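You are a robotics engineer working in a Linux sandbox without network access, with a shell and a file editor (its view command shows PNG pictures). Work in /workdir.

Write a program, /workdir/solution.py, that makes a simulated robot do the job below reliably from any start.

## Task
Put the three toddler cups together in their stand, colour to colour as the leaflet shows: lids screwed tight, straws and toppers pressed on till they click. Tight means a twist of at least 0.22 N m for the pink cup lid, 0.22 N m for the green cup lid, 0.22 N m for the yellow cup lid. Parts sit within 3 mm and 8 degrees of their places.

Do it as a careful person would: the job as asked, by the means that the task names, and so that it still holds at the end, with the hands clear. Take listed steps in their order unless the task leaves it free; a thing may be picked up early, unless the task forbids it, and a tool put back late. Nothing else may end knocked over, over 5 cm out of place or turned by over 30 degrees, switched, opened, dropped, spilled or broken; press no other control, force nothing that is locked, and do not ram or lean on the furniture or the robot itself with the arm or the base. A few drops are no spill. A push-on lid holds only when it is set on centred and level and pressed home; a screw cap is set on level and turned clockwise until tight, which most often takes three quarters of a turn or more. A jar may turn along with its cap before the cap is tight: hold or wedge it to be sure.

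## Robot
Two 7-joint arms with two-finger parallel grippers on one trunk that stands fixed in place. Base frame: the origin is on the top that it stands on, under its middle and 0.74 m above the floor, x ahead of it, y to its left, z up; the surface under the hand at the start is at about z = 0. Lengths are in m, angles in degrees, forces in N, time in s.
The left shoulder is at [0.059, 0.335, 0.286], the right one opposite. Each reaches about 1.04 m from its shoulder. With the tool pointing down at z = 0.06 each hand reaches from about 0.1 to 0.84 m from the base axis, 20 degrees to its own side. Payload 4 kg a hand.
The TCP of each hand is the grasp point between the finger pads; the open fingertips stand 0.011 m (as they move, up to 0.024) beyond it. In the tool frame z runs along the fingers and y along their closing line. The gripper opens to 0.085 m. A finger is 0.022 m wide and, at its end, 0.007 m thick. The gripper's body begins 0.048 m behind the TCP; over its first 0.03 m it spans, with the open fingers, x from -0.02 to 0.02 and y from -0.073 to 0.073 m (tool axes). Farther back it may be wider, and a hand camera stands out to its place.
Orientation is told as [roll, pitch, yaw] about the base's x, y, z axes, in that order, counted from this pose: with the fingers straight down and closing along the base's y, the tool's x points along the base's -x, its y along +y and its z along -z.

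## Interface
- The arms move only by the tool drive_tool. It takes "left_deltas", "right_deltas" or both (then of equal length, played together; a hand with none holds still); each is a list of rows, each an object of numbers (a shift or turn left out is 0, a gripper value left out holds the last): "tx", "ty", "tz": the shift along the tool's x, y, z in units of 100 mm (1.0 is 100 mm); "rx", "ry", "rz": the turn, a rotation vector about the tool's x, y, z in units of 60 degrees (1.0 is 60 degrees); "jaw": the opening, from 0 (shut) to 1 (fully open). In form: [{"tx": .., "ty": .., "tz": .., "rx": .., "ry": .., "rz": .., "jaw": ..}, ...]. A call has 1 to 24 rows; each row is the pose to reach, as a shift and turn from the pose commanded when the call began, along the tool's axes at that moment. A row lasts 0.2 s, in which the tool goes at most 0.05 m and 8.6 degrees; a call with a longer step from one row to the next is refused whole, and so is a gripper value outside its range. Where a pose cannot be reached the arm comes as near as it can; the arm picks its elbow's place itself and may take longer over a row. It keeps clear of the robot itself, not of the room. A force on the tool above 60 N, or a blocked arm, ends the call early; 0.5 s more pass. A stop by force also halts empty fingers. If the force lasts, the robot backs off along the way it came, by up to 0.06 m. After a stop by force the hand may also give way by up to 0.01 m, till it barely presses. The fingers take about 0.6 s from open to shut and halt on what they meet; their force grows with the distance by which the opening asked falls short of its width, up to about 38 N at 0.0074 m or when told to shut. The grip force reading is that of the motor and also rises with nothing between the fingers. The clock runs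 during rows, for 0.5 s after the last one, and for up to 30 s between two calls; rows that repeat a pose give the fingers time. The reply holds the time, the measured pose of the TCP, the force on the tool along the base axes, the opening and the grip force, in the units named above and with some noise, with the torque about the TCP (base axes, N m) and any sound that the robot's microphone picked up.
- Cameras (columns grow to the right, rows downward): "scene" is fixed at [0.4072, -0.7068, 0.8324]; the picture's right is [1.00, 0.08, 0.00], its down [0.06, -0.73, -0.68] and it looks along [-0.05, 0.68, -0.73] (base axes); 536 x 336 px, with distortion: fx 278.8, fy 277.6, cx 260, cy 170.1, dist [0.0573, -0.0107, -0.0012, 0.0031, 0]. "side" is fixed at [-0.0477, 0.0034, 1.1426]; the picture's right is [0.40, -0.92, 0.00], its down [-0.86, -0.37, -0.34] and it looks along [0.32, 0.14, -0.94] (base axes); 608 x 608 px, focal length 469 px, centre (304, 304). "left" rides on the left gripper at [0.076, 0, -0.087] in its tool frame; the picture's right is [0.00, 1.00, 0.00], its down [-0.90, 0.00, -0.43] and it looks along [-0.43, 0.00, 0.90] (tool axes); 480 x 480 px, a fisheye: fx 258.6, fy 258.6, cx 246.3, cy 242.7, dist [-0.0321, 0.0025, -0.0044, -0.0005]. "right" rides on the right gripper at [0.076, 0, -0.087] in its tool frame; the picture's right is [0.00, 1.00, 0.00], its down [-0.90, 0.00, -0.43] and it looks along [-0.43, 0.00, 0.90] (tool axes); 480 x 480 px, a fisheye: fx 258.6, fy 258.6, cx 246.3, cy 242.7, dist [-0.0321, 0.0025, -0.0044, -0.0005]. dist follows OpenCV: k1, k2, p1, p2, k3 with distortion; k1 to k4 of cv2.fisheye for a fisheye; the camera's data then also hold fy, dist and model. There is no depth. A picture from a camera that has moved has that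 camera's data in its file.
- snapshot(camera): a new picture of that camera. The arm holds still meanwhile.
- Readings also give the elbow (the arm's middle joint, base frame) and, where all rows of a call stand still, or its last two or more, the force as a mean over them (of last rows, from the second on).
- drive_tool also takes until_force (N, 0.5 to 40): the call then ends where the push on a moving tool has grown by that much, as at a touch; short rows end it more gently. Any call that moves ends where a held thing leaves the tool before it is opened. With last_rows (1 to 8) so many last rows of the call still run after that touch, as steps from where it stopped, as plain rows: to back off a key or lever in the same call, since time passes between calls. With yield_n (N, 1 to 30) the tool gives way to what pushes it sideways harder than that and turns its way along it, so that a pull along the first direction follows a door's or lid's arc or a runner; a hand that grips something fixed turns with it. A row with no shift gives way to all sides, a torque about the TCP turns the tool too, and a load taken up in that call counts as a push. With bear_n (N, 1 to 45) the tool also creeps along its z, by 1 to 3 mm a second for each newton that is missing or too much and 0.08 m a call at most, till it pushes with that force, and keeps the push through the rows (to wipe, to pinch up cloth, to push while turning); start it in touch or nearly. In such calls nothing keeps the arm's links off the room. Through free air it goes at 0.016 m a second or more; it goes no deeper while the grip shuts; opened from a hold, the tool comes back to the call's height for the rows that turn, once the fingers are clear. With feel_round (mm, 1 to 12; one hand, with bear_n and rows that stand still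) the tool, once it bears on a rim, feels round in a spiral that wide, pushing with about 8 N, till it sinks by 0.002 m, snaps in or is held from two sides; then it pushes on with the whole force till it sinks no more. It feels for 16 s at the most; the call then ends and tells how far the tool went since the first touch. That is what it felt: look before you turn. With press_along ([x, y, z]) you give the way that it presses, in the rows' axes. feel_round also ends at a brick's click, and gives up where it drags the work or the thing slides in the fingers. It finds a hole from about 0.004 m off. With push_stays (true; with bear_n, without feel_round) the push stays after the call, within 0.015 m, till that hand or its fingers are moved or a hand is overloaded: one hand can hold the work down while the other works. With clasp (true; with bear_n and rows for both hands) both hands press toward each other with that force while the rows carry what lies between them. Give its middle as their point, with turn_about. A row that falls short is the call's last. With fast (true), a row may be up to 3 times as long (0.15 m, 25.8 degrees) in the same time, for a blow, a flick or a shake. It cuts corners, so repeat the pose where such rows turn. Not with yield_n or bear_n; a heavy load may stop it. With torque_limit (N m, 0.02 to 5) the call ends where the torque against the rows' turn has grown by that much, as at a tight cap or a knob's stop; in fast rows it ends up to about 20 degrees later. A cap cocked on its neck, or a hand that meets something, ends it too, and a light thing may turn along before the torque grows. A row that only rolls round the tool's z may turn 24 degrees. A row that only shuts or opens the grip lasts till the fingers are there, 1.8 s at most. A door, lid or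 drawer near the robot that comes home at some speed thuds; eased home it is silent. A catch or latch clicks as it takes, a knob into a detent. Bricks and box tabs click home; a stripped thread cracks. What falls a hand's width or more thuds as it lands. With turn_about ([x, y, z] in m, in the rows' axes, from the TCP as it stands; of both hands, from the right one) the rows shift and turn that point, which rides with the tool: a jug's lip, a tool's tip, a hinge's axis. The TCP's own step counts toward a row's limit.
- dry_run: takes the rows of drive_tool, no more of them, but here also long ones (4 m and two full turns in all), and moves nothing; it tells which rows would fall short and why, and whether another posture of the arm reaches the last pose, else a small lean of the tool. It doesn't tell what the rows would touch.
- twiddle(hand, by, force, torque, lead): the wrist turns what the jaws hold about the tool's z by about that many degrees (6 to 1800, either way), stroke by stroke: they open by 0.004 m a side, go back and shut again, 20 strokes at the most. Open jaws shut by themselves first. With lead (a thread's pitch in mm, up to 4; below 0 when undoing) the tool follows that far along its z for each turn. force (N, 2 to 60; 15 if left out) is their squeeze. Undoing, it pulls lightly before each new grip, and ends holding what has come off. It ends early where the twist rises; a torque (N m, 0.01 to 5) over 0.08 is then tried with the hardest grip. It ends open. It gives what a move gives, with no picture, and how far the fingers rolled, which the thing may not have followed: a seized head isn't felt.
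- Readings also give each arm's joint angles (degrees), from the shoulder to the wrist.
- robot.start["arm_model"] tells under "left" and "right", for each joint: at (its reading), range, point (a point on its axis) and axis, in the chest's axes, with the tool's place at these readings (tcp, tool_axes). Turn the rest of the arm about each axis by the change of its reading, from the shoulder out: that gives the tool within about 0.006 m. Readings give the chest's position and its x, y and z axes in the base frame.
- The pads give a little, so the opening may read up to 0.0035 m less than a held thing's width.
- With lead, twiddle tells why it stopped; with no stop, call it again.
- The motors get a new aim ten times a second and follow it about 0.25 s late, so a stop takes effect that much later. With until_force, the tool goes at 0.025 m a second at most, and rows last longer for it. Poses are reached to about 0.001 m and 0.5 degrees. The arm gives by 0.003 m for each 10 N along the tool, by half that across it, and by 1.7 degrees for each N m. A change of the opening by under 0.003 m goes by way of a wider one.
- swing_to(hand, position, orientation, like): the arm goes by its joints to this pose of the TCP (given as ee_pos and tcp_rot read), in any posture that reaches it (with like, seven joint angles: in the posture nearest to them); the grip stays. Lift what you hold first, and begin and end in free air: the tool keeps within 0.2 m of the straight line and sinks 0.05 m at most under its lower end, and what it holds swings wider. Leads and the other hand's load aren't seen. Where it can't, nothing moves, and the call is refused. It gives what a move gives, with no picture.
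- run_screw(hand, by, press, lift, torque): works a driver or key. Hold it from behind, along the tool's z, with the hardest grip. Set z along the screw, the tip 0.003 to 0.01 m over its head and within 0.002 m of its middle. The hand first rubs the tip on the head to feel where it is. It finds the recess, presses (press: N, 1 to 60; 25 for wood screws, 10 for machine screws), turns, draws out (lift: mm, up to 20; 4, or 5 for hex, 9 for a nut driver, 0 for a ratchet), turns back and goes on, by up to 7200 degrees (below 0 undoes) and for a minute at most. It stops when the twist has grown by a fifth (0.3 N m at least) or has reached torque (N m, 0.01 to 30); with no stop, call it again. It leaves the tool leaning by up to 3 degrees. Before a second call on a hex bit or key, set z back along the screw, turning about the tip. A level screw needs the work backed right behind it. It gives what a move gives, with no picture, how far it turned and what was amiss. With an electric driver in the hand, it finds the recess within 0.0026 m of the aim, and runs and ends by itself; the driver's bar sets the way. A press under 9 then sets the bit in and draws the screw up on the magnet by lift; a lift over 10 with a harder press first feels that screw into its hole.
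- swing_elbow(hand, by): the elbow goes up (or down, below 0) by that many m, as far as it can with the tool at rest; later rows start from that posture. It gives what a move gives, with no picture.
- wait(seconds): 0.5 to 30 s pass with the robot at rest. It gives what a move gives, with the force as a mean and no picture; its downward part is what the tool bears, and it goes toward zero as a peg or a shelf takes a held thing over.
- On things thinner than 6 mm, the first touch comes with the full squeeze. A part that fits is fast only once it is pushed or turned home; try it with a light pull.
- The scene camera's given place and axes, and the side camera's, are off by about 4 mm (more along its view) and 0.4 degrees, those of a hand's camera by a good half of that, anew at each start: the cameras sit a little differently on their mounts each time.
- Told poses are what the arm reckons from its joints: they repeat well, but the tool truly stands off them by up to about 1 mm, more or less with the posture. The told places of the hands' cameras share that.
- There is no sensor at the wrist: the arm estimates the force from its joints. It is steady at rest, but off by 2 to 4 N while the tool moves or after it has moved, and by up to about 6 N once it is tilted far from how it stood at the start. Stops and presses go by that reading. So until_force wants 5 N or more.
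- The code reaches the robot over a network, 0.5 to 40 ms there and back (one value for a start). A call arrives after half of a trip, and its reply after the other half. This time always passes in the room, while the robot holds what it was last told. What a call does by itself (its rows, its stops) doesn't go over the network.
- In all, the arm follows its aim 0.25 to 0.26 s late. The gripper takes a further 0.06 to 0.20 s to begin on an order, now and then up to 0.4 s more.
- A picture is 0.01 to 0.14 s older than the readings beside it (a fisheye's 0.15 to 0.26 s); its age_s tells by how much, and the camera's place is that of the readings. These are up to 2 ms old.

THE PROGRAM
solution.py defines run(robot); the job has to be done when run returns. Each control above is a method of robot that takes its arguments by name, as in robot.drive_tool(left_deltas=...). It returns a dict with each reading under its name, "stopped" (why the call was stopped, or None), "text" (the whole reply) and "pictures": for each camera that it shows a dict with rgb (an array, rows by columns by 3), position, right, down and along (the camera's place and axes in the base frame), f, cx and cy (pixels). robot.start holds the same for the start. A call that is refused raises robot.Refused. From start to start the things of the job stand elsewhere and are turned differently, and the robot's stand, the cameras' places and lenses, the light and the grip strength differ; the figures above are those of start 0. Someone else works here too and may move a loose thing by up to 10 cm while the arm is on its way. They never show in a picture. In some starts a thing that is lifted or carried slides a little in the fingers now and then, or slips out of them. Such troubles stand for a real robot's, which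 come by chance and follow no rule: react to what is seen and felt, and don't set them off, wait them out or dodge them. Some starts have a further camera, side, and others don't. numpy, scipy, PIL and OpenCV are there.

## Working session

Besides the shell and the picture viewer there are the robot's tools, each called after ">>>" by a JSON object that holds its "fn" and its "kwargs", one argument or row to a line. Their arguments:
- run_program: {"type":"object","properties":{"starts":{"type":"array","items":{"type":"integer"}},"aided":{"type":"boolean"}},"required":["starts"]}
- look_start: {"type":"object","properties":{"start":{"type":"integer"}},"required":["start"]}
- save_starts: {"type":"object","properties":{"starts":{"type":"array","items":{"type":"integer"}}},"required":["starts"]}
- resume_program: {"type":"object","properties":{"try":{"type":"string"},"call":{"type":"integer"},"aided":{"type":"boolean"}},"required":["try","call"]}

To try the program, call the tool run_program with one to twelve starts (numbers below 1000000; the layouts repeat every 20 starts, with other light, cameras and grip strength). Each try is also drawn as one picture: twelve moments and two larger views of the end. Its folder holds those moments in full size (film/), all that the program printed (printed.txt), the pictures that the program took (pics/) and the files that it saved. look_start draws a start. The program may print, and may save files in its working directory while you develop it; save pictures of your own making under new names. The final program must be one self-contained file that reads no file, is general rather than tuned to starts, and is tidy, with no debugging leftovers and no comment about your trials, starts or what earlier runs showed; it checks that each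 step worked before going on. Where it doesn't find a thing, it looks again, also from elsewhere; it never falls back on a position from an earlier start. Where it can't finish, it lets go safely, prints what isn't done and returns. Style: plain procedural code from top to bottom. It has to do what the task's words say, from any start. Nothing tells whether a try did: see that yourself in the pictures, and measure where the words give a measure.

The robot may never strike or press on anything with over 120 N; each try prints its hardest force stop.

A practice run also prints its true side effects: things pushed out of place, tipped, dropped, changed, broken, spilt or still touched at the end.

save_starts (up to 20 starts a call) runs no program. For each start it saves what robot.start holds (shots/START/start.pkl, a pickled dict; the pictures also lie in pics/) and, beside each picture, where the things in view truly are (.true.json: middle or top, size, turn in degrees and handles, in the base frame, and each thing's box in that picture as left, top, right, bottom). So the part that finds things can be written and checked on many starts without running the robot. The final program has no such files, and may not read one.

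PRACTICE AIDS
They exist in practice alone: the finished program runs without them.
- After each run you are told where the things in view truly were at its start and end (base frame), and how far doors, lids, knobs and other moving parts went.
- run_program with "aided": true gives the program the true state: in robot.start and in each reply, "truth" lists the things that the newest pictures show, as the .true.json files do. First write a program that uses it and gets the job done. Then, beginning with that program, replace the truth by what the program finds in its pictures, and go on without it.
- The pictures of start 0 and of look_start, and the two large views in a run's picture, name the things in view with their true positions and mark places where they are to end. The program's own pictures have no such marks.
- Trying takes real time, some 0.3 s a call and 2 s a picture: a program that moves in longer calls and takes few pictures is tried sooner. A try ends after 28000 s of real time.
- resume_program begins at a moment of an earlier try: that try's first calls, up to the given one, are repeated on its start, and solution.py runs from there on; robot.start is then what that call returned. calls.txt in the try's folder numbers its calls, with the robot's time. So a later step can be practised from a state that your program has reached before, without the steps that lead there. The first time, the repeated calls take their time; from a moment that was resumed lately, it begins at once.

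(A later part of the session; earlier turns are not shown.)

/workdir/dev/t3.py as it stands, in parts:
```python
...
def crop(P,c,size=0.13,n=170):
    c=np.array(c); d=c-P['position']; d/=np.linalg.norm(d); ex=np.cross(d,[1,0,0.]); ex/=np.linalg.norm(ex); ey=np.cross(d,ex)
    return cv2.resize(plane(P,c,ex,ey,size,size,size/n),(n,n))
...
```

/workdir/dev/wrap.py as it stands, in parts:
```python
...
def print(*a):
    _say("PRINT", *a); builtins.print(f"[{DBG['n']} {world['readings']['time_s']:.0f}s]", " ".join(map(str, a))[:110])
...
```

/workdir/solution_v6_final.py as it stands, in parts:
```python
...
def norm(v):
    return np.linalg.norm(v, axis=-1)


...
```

```bash
cd /workdir; python3 - <<'E'
import glob,os,json
import numpy as np
from PIL import Image, ImageDraw
ring={'506':(0.340,0.103),'508':(0.315,0.152)}
W=Image.new('RGB',(6*300,4*300))
for row,(s,xy) in enumerate(ring.items()):
    p=sorted(glob.glob(f'runs/031_start{s}/pics/*.png'),key=lambda f:int(os.path.basename(f).split('_')[0]))
    keep=[]
    for f in p:
        if 'left' not in f and 'right' not in f: continue
        j=json.load(open(f[:-4]+'.json')); n=int(os.path.basename(f).split('_')[0])
        pos=np.array(j['position']); d=np.array([*xy,.1])-pos
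        c=d@np.array(j['along'])/np.linalg.norm(d)
        if np.linalg.norm(d)<.3 and c>.85 and 330<n<760: keep.append((n,f))
    print(s,[k[0] for k in keep])
    idx=np.linspace(0,len(keep)-1,12).round().astype(int)
    for i,k in enumerate(idx):
        im=Image.open(keep[k][1]).crop((60,20,420,380)).resize((300,300)); ImageDraw.Draw(im).text((3,3),s+' '+os.path.basename(keep[k][1]),fill=(0,0,255))
        W.paste(im,(i%6*300,(row*2+i//6)*300))
W.save('/tmp/seals.png')
E
awk -F'[][ ]' '$2>=1005 && $2<=1460' runs/032_start522/log.txt | grep "FIT\|PRINT\|stock\|plan \|measure\|gripped\|NUDGE\|RELAY\|cmd" | cut -c1-200 | head -70; grep -n "^TRIES\|TRIES =" src/*.py
```

```text
506 [391, 471, 507, 523, 536, 542, 562, 566, 579, 583, 618, 631, 644, 649, 691, 726, 740, 754, 759]
508 [403, 416, 438, 442, 456, 481, 490, 497, 531, 547, 561, 567, 588, 592, 604, 608, 643, 655, 671, 676, 711]
[1008 1588s] gripped right 0.008 39.7 F [-0.1, -2.0, 1.0]
[1010 1593s]   cmd swing_to right {} stopped: None ['heard: thud'] pos [0.2183, -0.2876, 0.2363] F [-0.8, -2.4, 0.6] 
[1011 1594s]   cmd swing_to right {} stopped: stopped (right hand): the held thing left the tool; the commanded pose is now the measured one [] pos [0.2324, -0.2639, 0.2351] F [-0.4, -0.4, 0.4] 
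[1011 1594s] PRINT green straw: stopped (right hand): the held thing left the tool; the commanded pose is now the measured one
[1012 1595s] === FIT yellow straw try 1 (array([ 0.3651, -0.4302,  0.0298]), array([0., 0., 1.]))
[1052 1644s] stock cpu 3 [  0.3137  -0.0827 264.0197] gstraw:0.75t104 ystraw:0.78t0 ptopper:0.74t0 gtopper:0.85t0 ytopper:0.58t0
[1052 1644s] plan right cost 35 lean 0 w 0.008 open 0.026/0.026 cpu 0.1
[1056 1652s] measure 1 score 0.96 [ 0.3641 -0.43    0.0298] no truth
[1056 1652s] plan right cost 17 lean 0 w 0.008 open 0.026/0.026 cpu 0.1
[1060 1655s] measure 2 score 0.91 [ 0.3641 -0.4302  0.0298] no truth
[1060 1655s] plan right cost 16 lean 0 w 0.008 open 0.026/0.026 cpu 0.0
[1067 1663s] gripped right 0.008 39.6 F [-0.6, -0.9, 0.2]
[1090 1689s]   cmd drive_tool right {} stopped: None ['heard: snap'] pos [0.303, -0.183, 0.1719] F [-0.8, 0.3, 2.7] 
[1096 1694s] === FIT green straw try 2 (array([ 0.1728, -0.3313,  0.0118]), array([-0.5531, -0.7978, -0.24  ]))
[1096 1694s] plan NONE cpu 0.6
[1107 1714s] measure 3 score 0.73 [ 0.1726 -0.3315  0.0111] err [-0.4 -0.5 -1.9] tilt 102.3/103
[1107 1714s] plan NONE cpu 0.6
[1107 1714s] --- RELAY green straw
[1107 1714s] relay plan (array([ 0.3179, -0.3621,  0.0188]), array([-0.6917, -0.6917, -0.2079])) cpu 5
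[1107 1714s] plan left cost 155 lean 120 w 0.008 open 0.026/0.026 cpu 0.7
[1114 1739s] measure 1 score 0.76 [ 0.1721 -0.3309  0.0111] err [-0.9  0.1 -1.9] tilt 103.9/103
[1114 1739s] plan left cost 131 lean 120 w 0.008 open 0.026/0.026 cpu 0.8
[1117 1742s] measure 2 score 0.67 [ 0.1722 -0.3308  0.0113] err [-0.8  0.2 -1.7] tilt 102.7/103
[1117 1742s] plan left cost 129 lean 120 w 0.008 open 0.026/0.026 cpu 1.4
[1125 1752s] gripped left 0.008 39.5 F [1.0, -0.4, 1.5]
[1136 1773s] plan right cost 277 lean -30 w 0.008 open 0.026/0.026 cpu 0.8
[1143 1794s] measure 1 score 0.78 [ 0.3013 -0.3819  0.012 ] err [ 0.3  0.1 -1. ] tilt 100.6/103
[1143 1794s] plan right cost 256 lean -30 w 0.008 open 0.026/0.026 cpu 0.9
[1146 1797s] measure 2 score 0.79 [ 0.3015 -0.382   0.012 ] err [ 0.5 -0.  -1. ] tilt 99.7/103
[1146 1797s] plan right cost 238 lean -30 w 0.008 open 0.026/0.026 cpu 0.9
[1149 1802s]   cmd drive_tool right {'until_force': 10} stopped: stopped in row 3 (right hand): the force on the tool changed by as much as was asked; the commanded pose now lies on the row's line, as
[1149 1802s] PRINT green straw: the fingers met something
[1149 1802s] === FIT green straw try 3 (array([ 0.3015, -0.382 ,  0.012 ]), array([-0.7221, -0.6711, -0.1681]))
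[1189 1857s] stock cpu 4 [  0.3137  -0.0825 264.0652] gstraw:0.75t103 ptopper:0.77t0 gtopper:0.81t0 ytopper:0.71t0
[1189 1857s] plan NONE cpu 0.7
[1199 1879s] measure 3 score 0.76 [ 0.3077 -0.3768  0.0127] err [-0.3 -0.8 -0.3] tilt 101.6/103
[1199 1879s] plan right cost 470 lean -30 w 0.008 open 0.026/0.026 cpu 0.6
[1204 1890s] measure 1 score 0.77 [ 0.3073 -0.3764  0.0124] err [-0.7 -0.4 -0.6] tilt 101.9/103
[1204 1890s] plan right cost 461 lean -30 w 0.008 open 0.026/0.026 cpu 0.6
[1207 1893s] measure 2 score 0.79 [ 0.3079 -0.3758  0.0119] err [-0.1  0.2 -1.1] tilt 99.9/103
[1207 1893s] plan right cost 441 lean -30 w 0.008 open 0.026/0.026 cpu 0.6
[1210 1898s]   cmd drive_tool right {'until_force': 10} stopped: stopped in row 4 (right hand): the force on the tool changed by as much as was asked; the commanded pose now lies on the row's line, as
[1210 1898s] PRINT green straw: the fingers met something
[1210 1898s] === FIT green straw try 4 (array([ 0.3079, -0.3758,  0.0119]), array([-0.725 , -0.6668, -0.1726]))
[1249 1948s] stock cpu 3 [  0.3135  -0.0826 264.0961] gstraw:0.76t104 ptopper:0.78t0 gtopper:0.82t0 ytopper:0.63t0
[1249 1948s] plan NONE cpu 0.6
[1260 1969s] measure 3 score 0.76 [ 0.3227 -0.3652  0.0128] err [-0.3 -1.2 -0.2] tilt 101.8/103
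[1260 1969s] plan right cost 376 lean -30 w 0.008 open 0.026/0.026 cpu 1.0
[1265 1981s] measure 1 score 0.79 [ 0.3228 -0.3648  0.0125] err [-0.2 -0.8 -0.5] tilt 102.3/103
[1265 1981s] plan right cost 369 lean -30 w 0.008 open 0.026/0.026 cpu 0.6
[1268 1984s] measure 2 score 0.80 [ 0.3235 -0.3646  0.0124] err [ 0.5 -0.6 -0.6] tilt 100.4/103
[1268 1984s] plan right cost 348 lean -30 w 0.008 open 0.026/0.026 cpu 0.6
[1271 1989s]   cmd drive_tool right {'until_force': 10} stopped: stopped in row 4 (right hand): the force on the tool changed by as much as was asked; the commanded pose now lies on the row's line, as
[1271 1989s] PRINT green straw: the fingers met something
[1271 1989s] === FIT green straw try 5 (array([ 0.3235, -0.3646,  0.0124]), array([-0.7223, -0.6677, -0.1799]))
[1310 2040s] stock cpu 2 [  0.3139  -0.0824 264.0804] gstraw:0.76t103 ptopper:0.77t0 gtopper:0.82t0 ytopper:0.75t0
[1310 2040s] plan right cost 584 lean -30 w 0.008 open 0.026/0.026 cpu 0.5
[1314 2053s] measure 1 score 0.77 [ 0.3365 -0.3578  0.0123] err [ 0.5 -0.8 -0.7] tilt 103.4/103
[1314 2053s] plan right cost 570 lean -30 w 0.008 open 0.026/0.026 cpu 0.5
[1317 2056s] measure 2 score 0.81 [ 0.3368 -0.3571  0.0125] err [-0.2 -0.1 -0.5] tilt 100.1/103
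[1317 2056s] plan right cost 558 lean -30 w 0.008 open 0.026/0.026 cpu 0.6
[1320 2061s]   cmd drive_tool right {'until_force': 10} stopped: stopped in row 4 (right hand): the force on the tool changed by as much as was asked; the commanded pose now lies on the row's line, as
[1320 2061s] PRINT green straw: the fingers met something
[1320 2061s] === FIT green straw try 6 (array([ 0.3368, -0.3571,  0.0125]), array([-0.7332, -0.6569, -0.1756]))
[1359 2114s] stock cpu 2 [  0.3139  -0.0825 264.0462] gstraw:0.72t105 ptopper:0.80t0 gtopper:0.83t0 ytopper:0.68t0
[1359 2114s] plan right cost 642 lean -30 w 0.008 open 0.026/0.026 cpu 0.5
[1363 2126s] measure 1 score 0.78 [ 0.3467 -0.3528  0.0115] err [ 0.7  0.2 -1.5] tilt 101.3/103
[1363 2126s] plan NONE cpu 0.5
[1376 2149s] measure 3 score 0.73 [ 0.346  -0.3538  0.0127] err [ 0.  -0.8 -0.3] tilt 101.4/103
[1376 2149s] plan NONE cpu 0.5
src/a_head.py:86:TRIES = 7
```

View /tmp/seals.png

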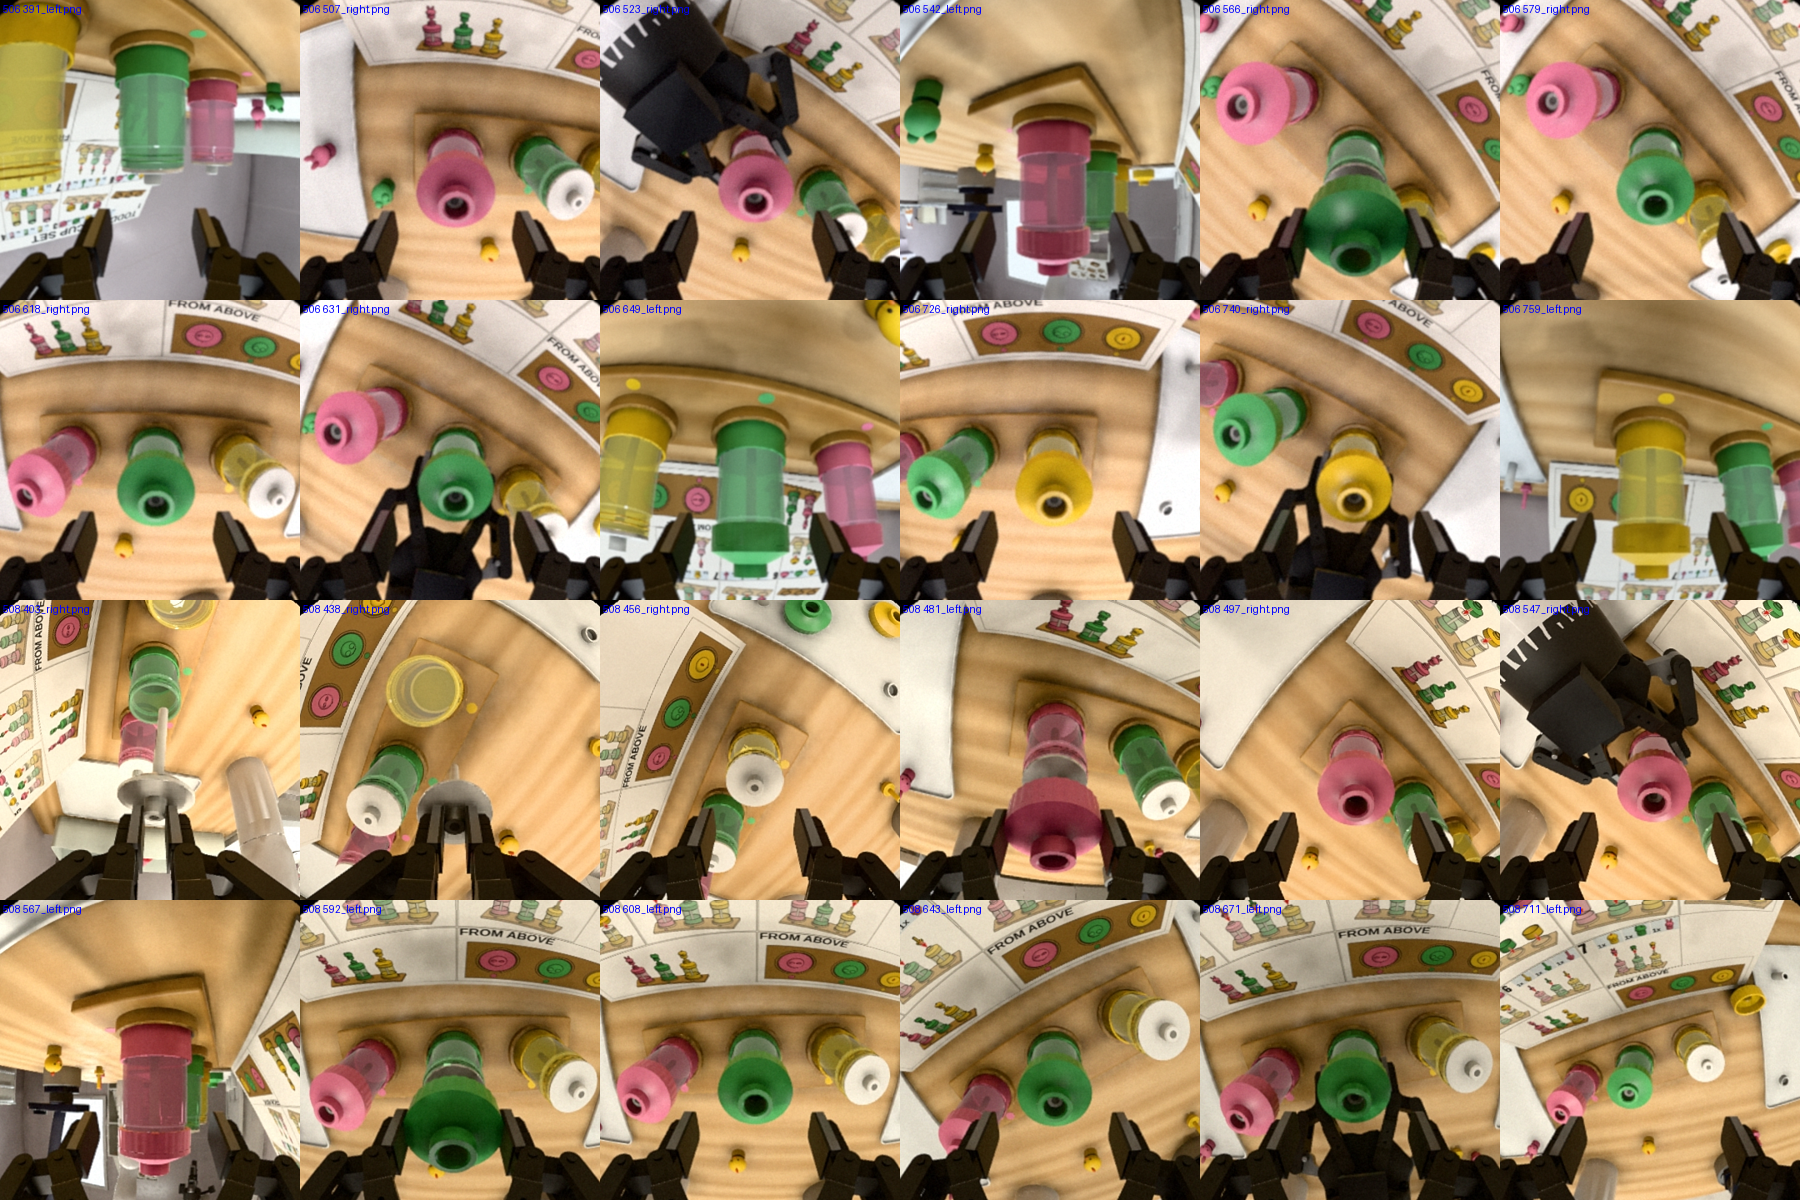

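```bash
cd /workdir; cmp solution.py runs/031_start519/solution.py && echo "identical to the tested file"; grep -n "^import\|^from" solution.py; grep -n -i "truth\|pickle\|debug\|trial\|earlier run\|open(\|imwrite\|\.save(" solution.py; grep -n "print(" solution.py; grep -n "#" solution.py | cut -c1-150 | head -70
```

```text
identical to the tested file
7:import cv2
8:import numpy as np
9:from scipy import ndimage
10:from scipy.optimize import least_squares
11:from scipy.sparse.csgraph import dijkstra
12:from scipy.spatial.transform import Rotation
1062:        print(f"{part['colour']} {part['kind']}:" if part else "Setback:", trouble)
2338:    print("Not done: " + ", ".join(left) if left else "All three cups are together.")
19:# Each part is round: its profile runs (height, radius) from the middle of its foot, round the
20:# outside and into its mouth.
34:# The room that each part takes up, as cylinders (from height, to height, radius).
44:# How each part can come to rest: the angles of its axis from upright.
48:# Where the pads may hold a part: from height, to height, the width there, and a cost.
59:# Where else they may hold it, just to lay it down anew: the height of their middle, and the width there.
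69:# Heights in the stand of a part's foot: when seated, when it first can catch, when it hangs clear.
75:# The height of the opening that takes each part, and the height on the part from which it then shows.
80:STAND_OFF, LIFT = .05, .05     # how far the hand stands back from a part, and lifts it
81:CRUISE = .115                  # above this height the hand passes over anything loose
82:PEEP = .05                     # the least opening at which the camera sees well between the fingers
84:TIGHT, TIGHT_ENOUGH = .5, .33  # N m: the twist aimed at, and the least if the cup slips in the fingers
90:# The stand: three rings in a row, and a coloured dot beside each.
93:# The furniture on the table.
96:LEAFLET_CORE = .1   # the hollow behind the leaflet is used only beyond this, toward its sides
102:# ---------------------------------------------------------------- geometry
159:# ---------------------------------------------------------------- pictures
222:    glare = ramp(np.moveaxis(picture["rgb"], -1, 0).astype(np.float32), 235, 252)   # such a channel is truly higher
296:# ---------------------------------------------------------------- the stand
383:# ---------------------------------------------------------------- the room
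384:# A tray is known by the x and y of its middle and by its heading.
418:# ---------------------------------------------------------------- fitting a part to pictures
419:# A pose is a pair: the middle of the part's foot, and its axis from foot to top.
515:        if kind == "seal":   # both its tube and its head have to be there, and to be pale
609:    if kind == "boot":   # its colour spills onto the wood around it
614:# ---------------------------------------------------------------- the arms
618:# The first limit keeps the wrist before the trunk; the sixth keeps it from straightening and flipping over.
738:# ---------------------------------------------------------------- what stands in the way
843:# ---------------------------------------------------------------- finding the parts
945:    pale *= ndimage.minimum_filter(np.min(layers, 0), 11) > 3.5   # none beside places that no view shows
1026:                score -= .3 * (not on_table(middle, LEAFLET_HALF))   # the edge of the leaflet's foot looks like one
1031:# ---------------------------------------------------------------- moving
1032:# Whatever goes wrong on the way raises RuntimeError; the main loop recovers from it.
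1197:    cost += 500 * is_loaded(hand) * np.clip(heights - max(heights[1], .18), 0, None)   # a load is carried low
1264:# ---------------------------------------------------------------- choosing grips and viewpoints
1274:            blind = 20 * (kind == "seal" and 0 < lean < 75)   # its disc would hide its tube from the camera
1523:# ---------------------------------------------------------------- looking closely
1658:    if part["kind"] == "boot" and not is_upright(part["pose"]):   # its two ends have to be seen
1681:    if kind == "straw":   # too little of it shows between the fingers
1688:    falls = [axes @ (down * [1, 0, 1]) for down in (-UP @ axes, part["down"])]   # now, and when it was lifted
1780:# ---------------------------------------------------------------- looking the table over
1884:# ---------------------------------------------------------------- handling a part
2133:# ---------------------------------------------------------------- screwing a lid on
2261:# ---------------------------------------------------------------- the job
2277:        if not stance and part["tries"] == 1:   # there may be more room once the others of its kind are in
```

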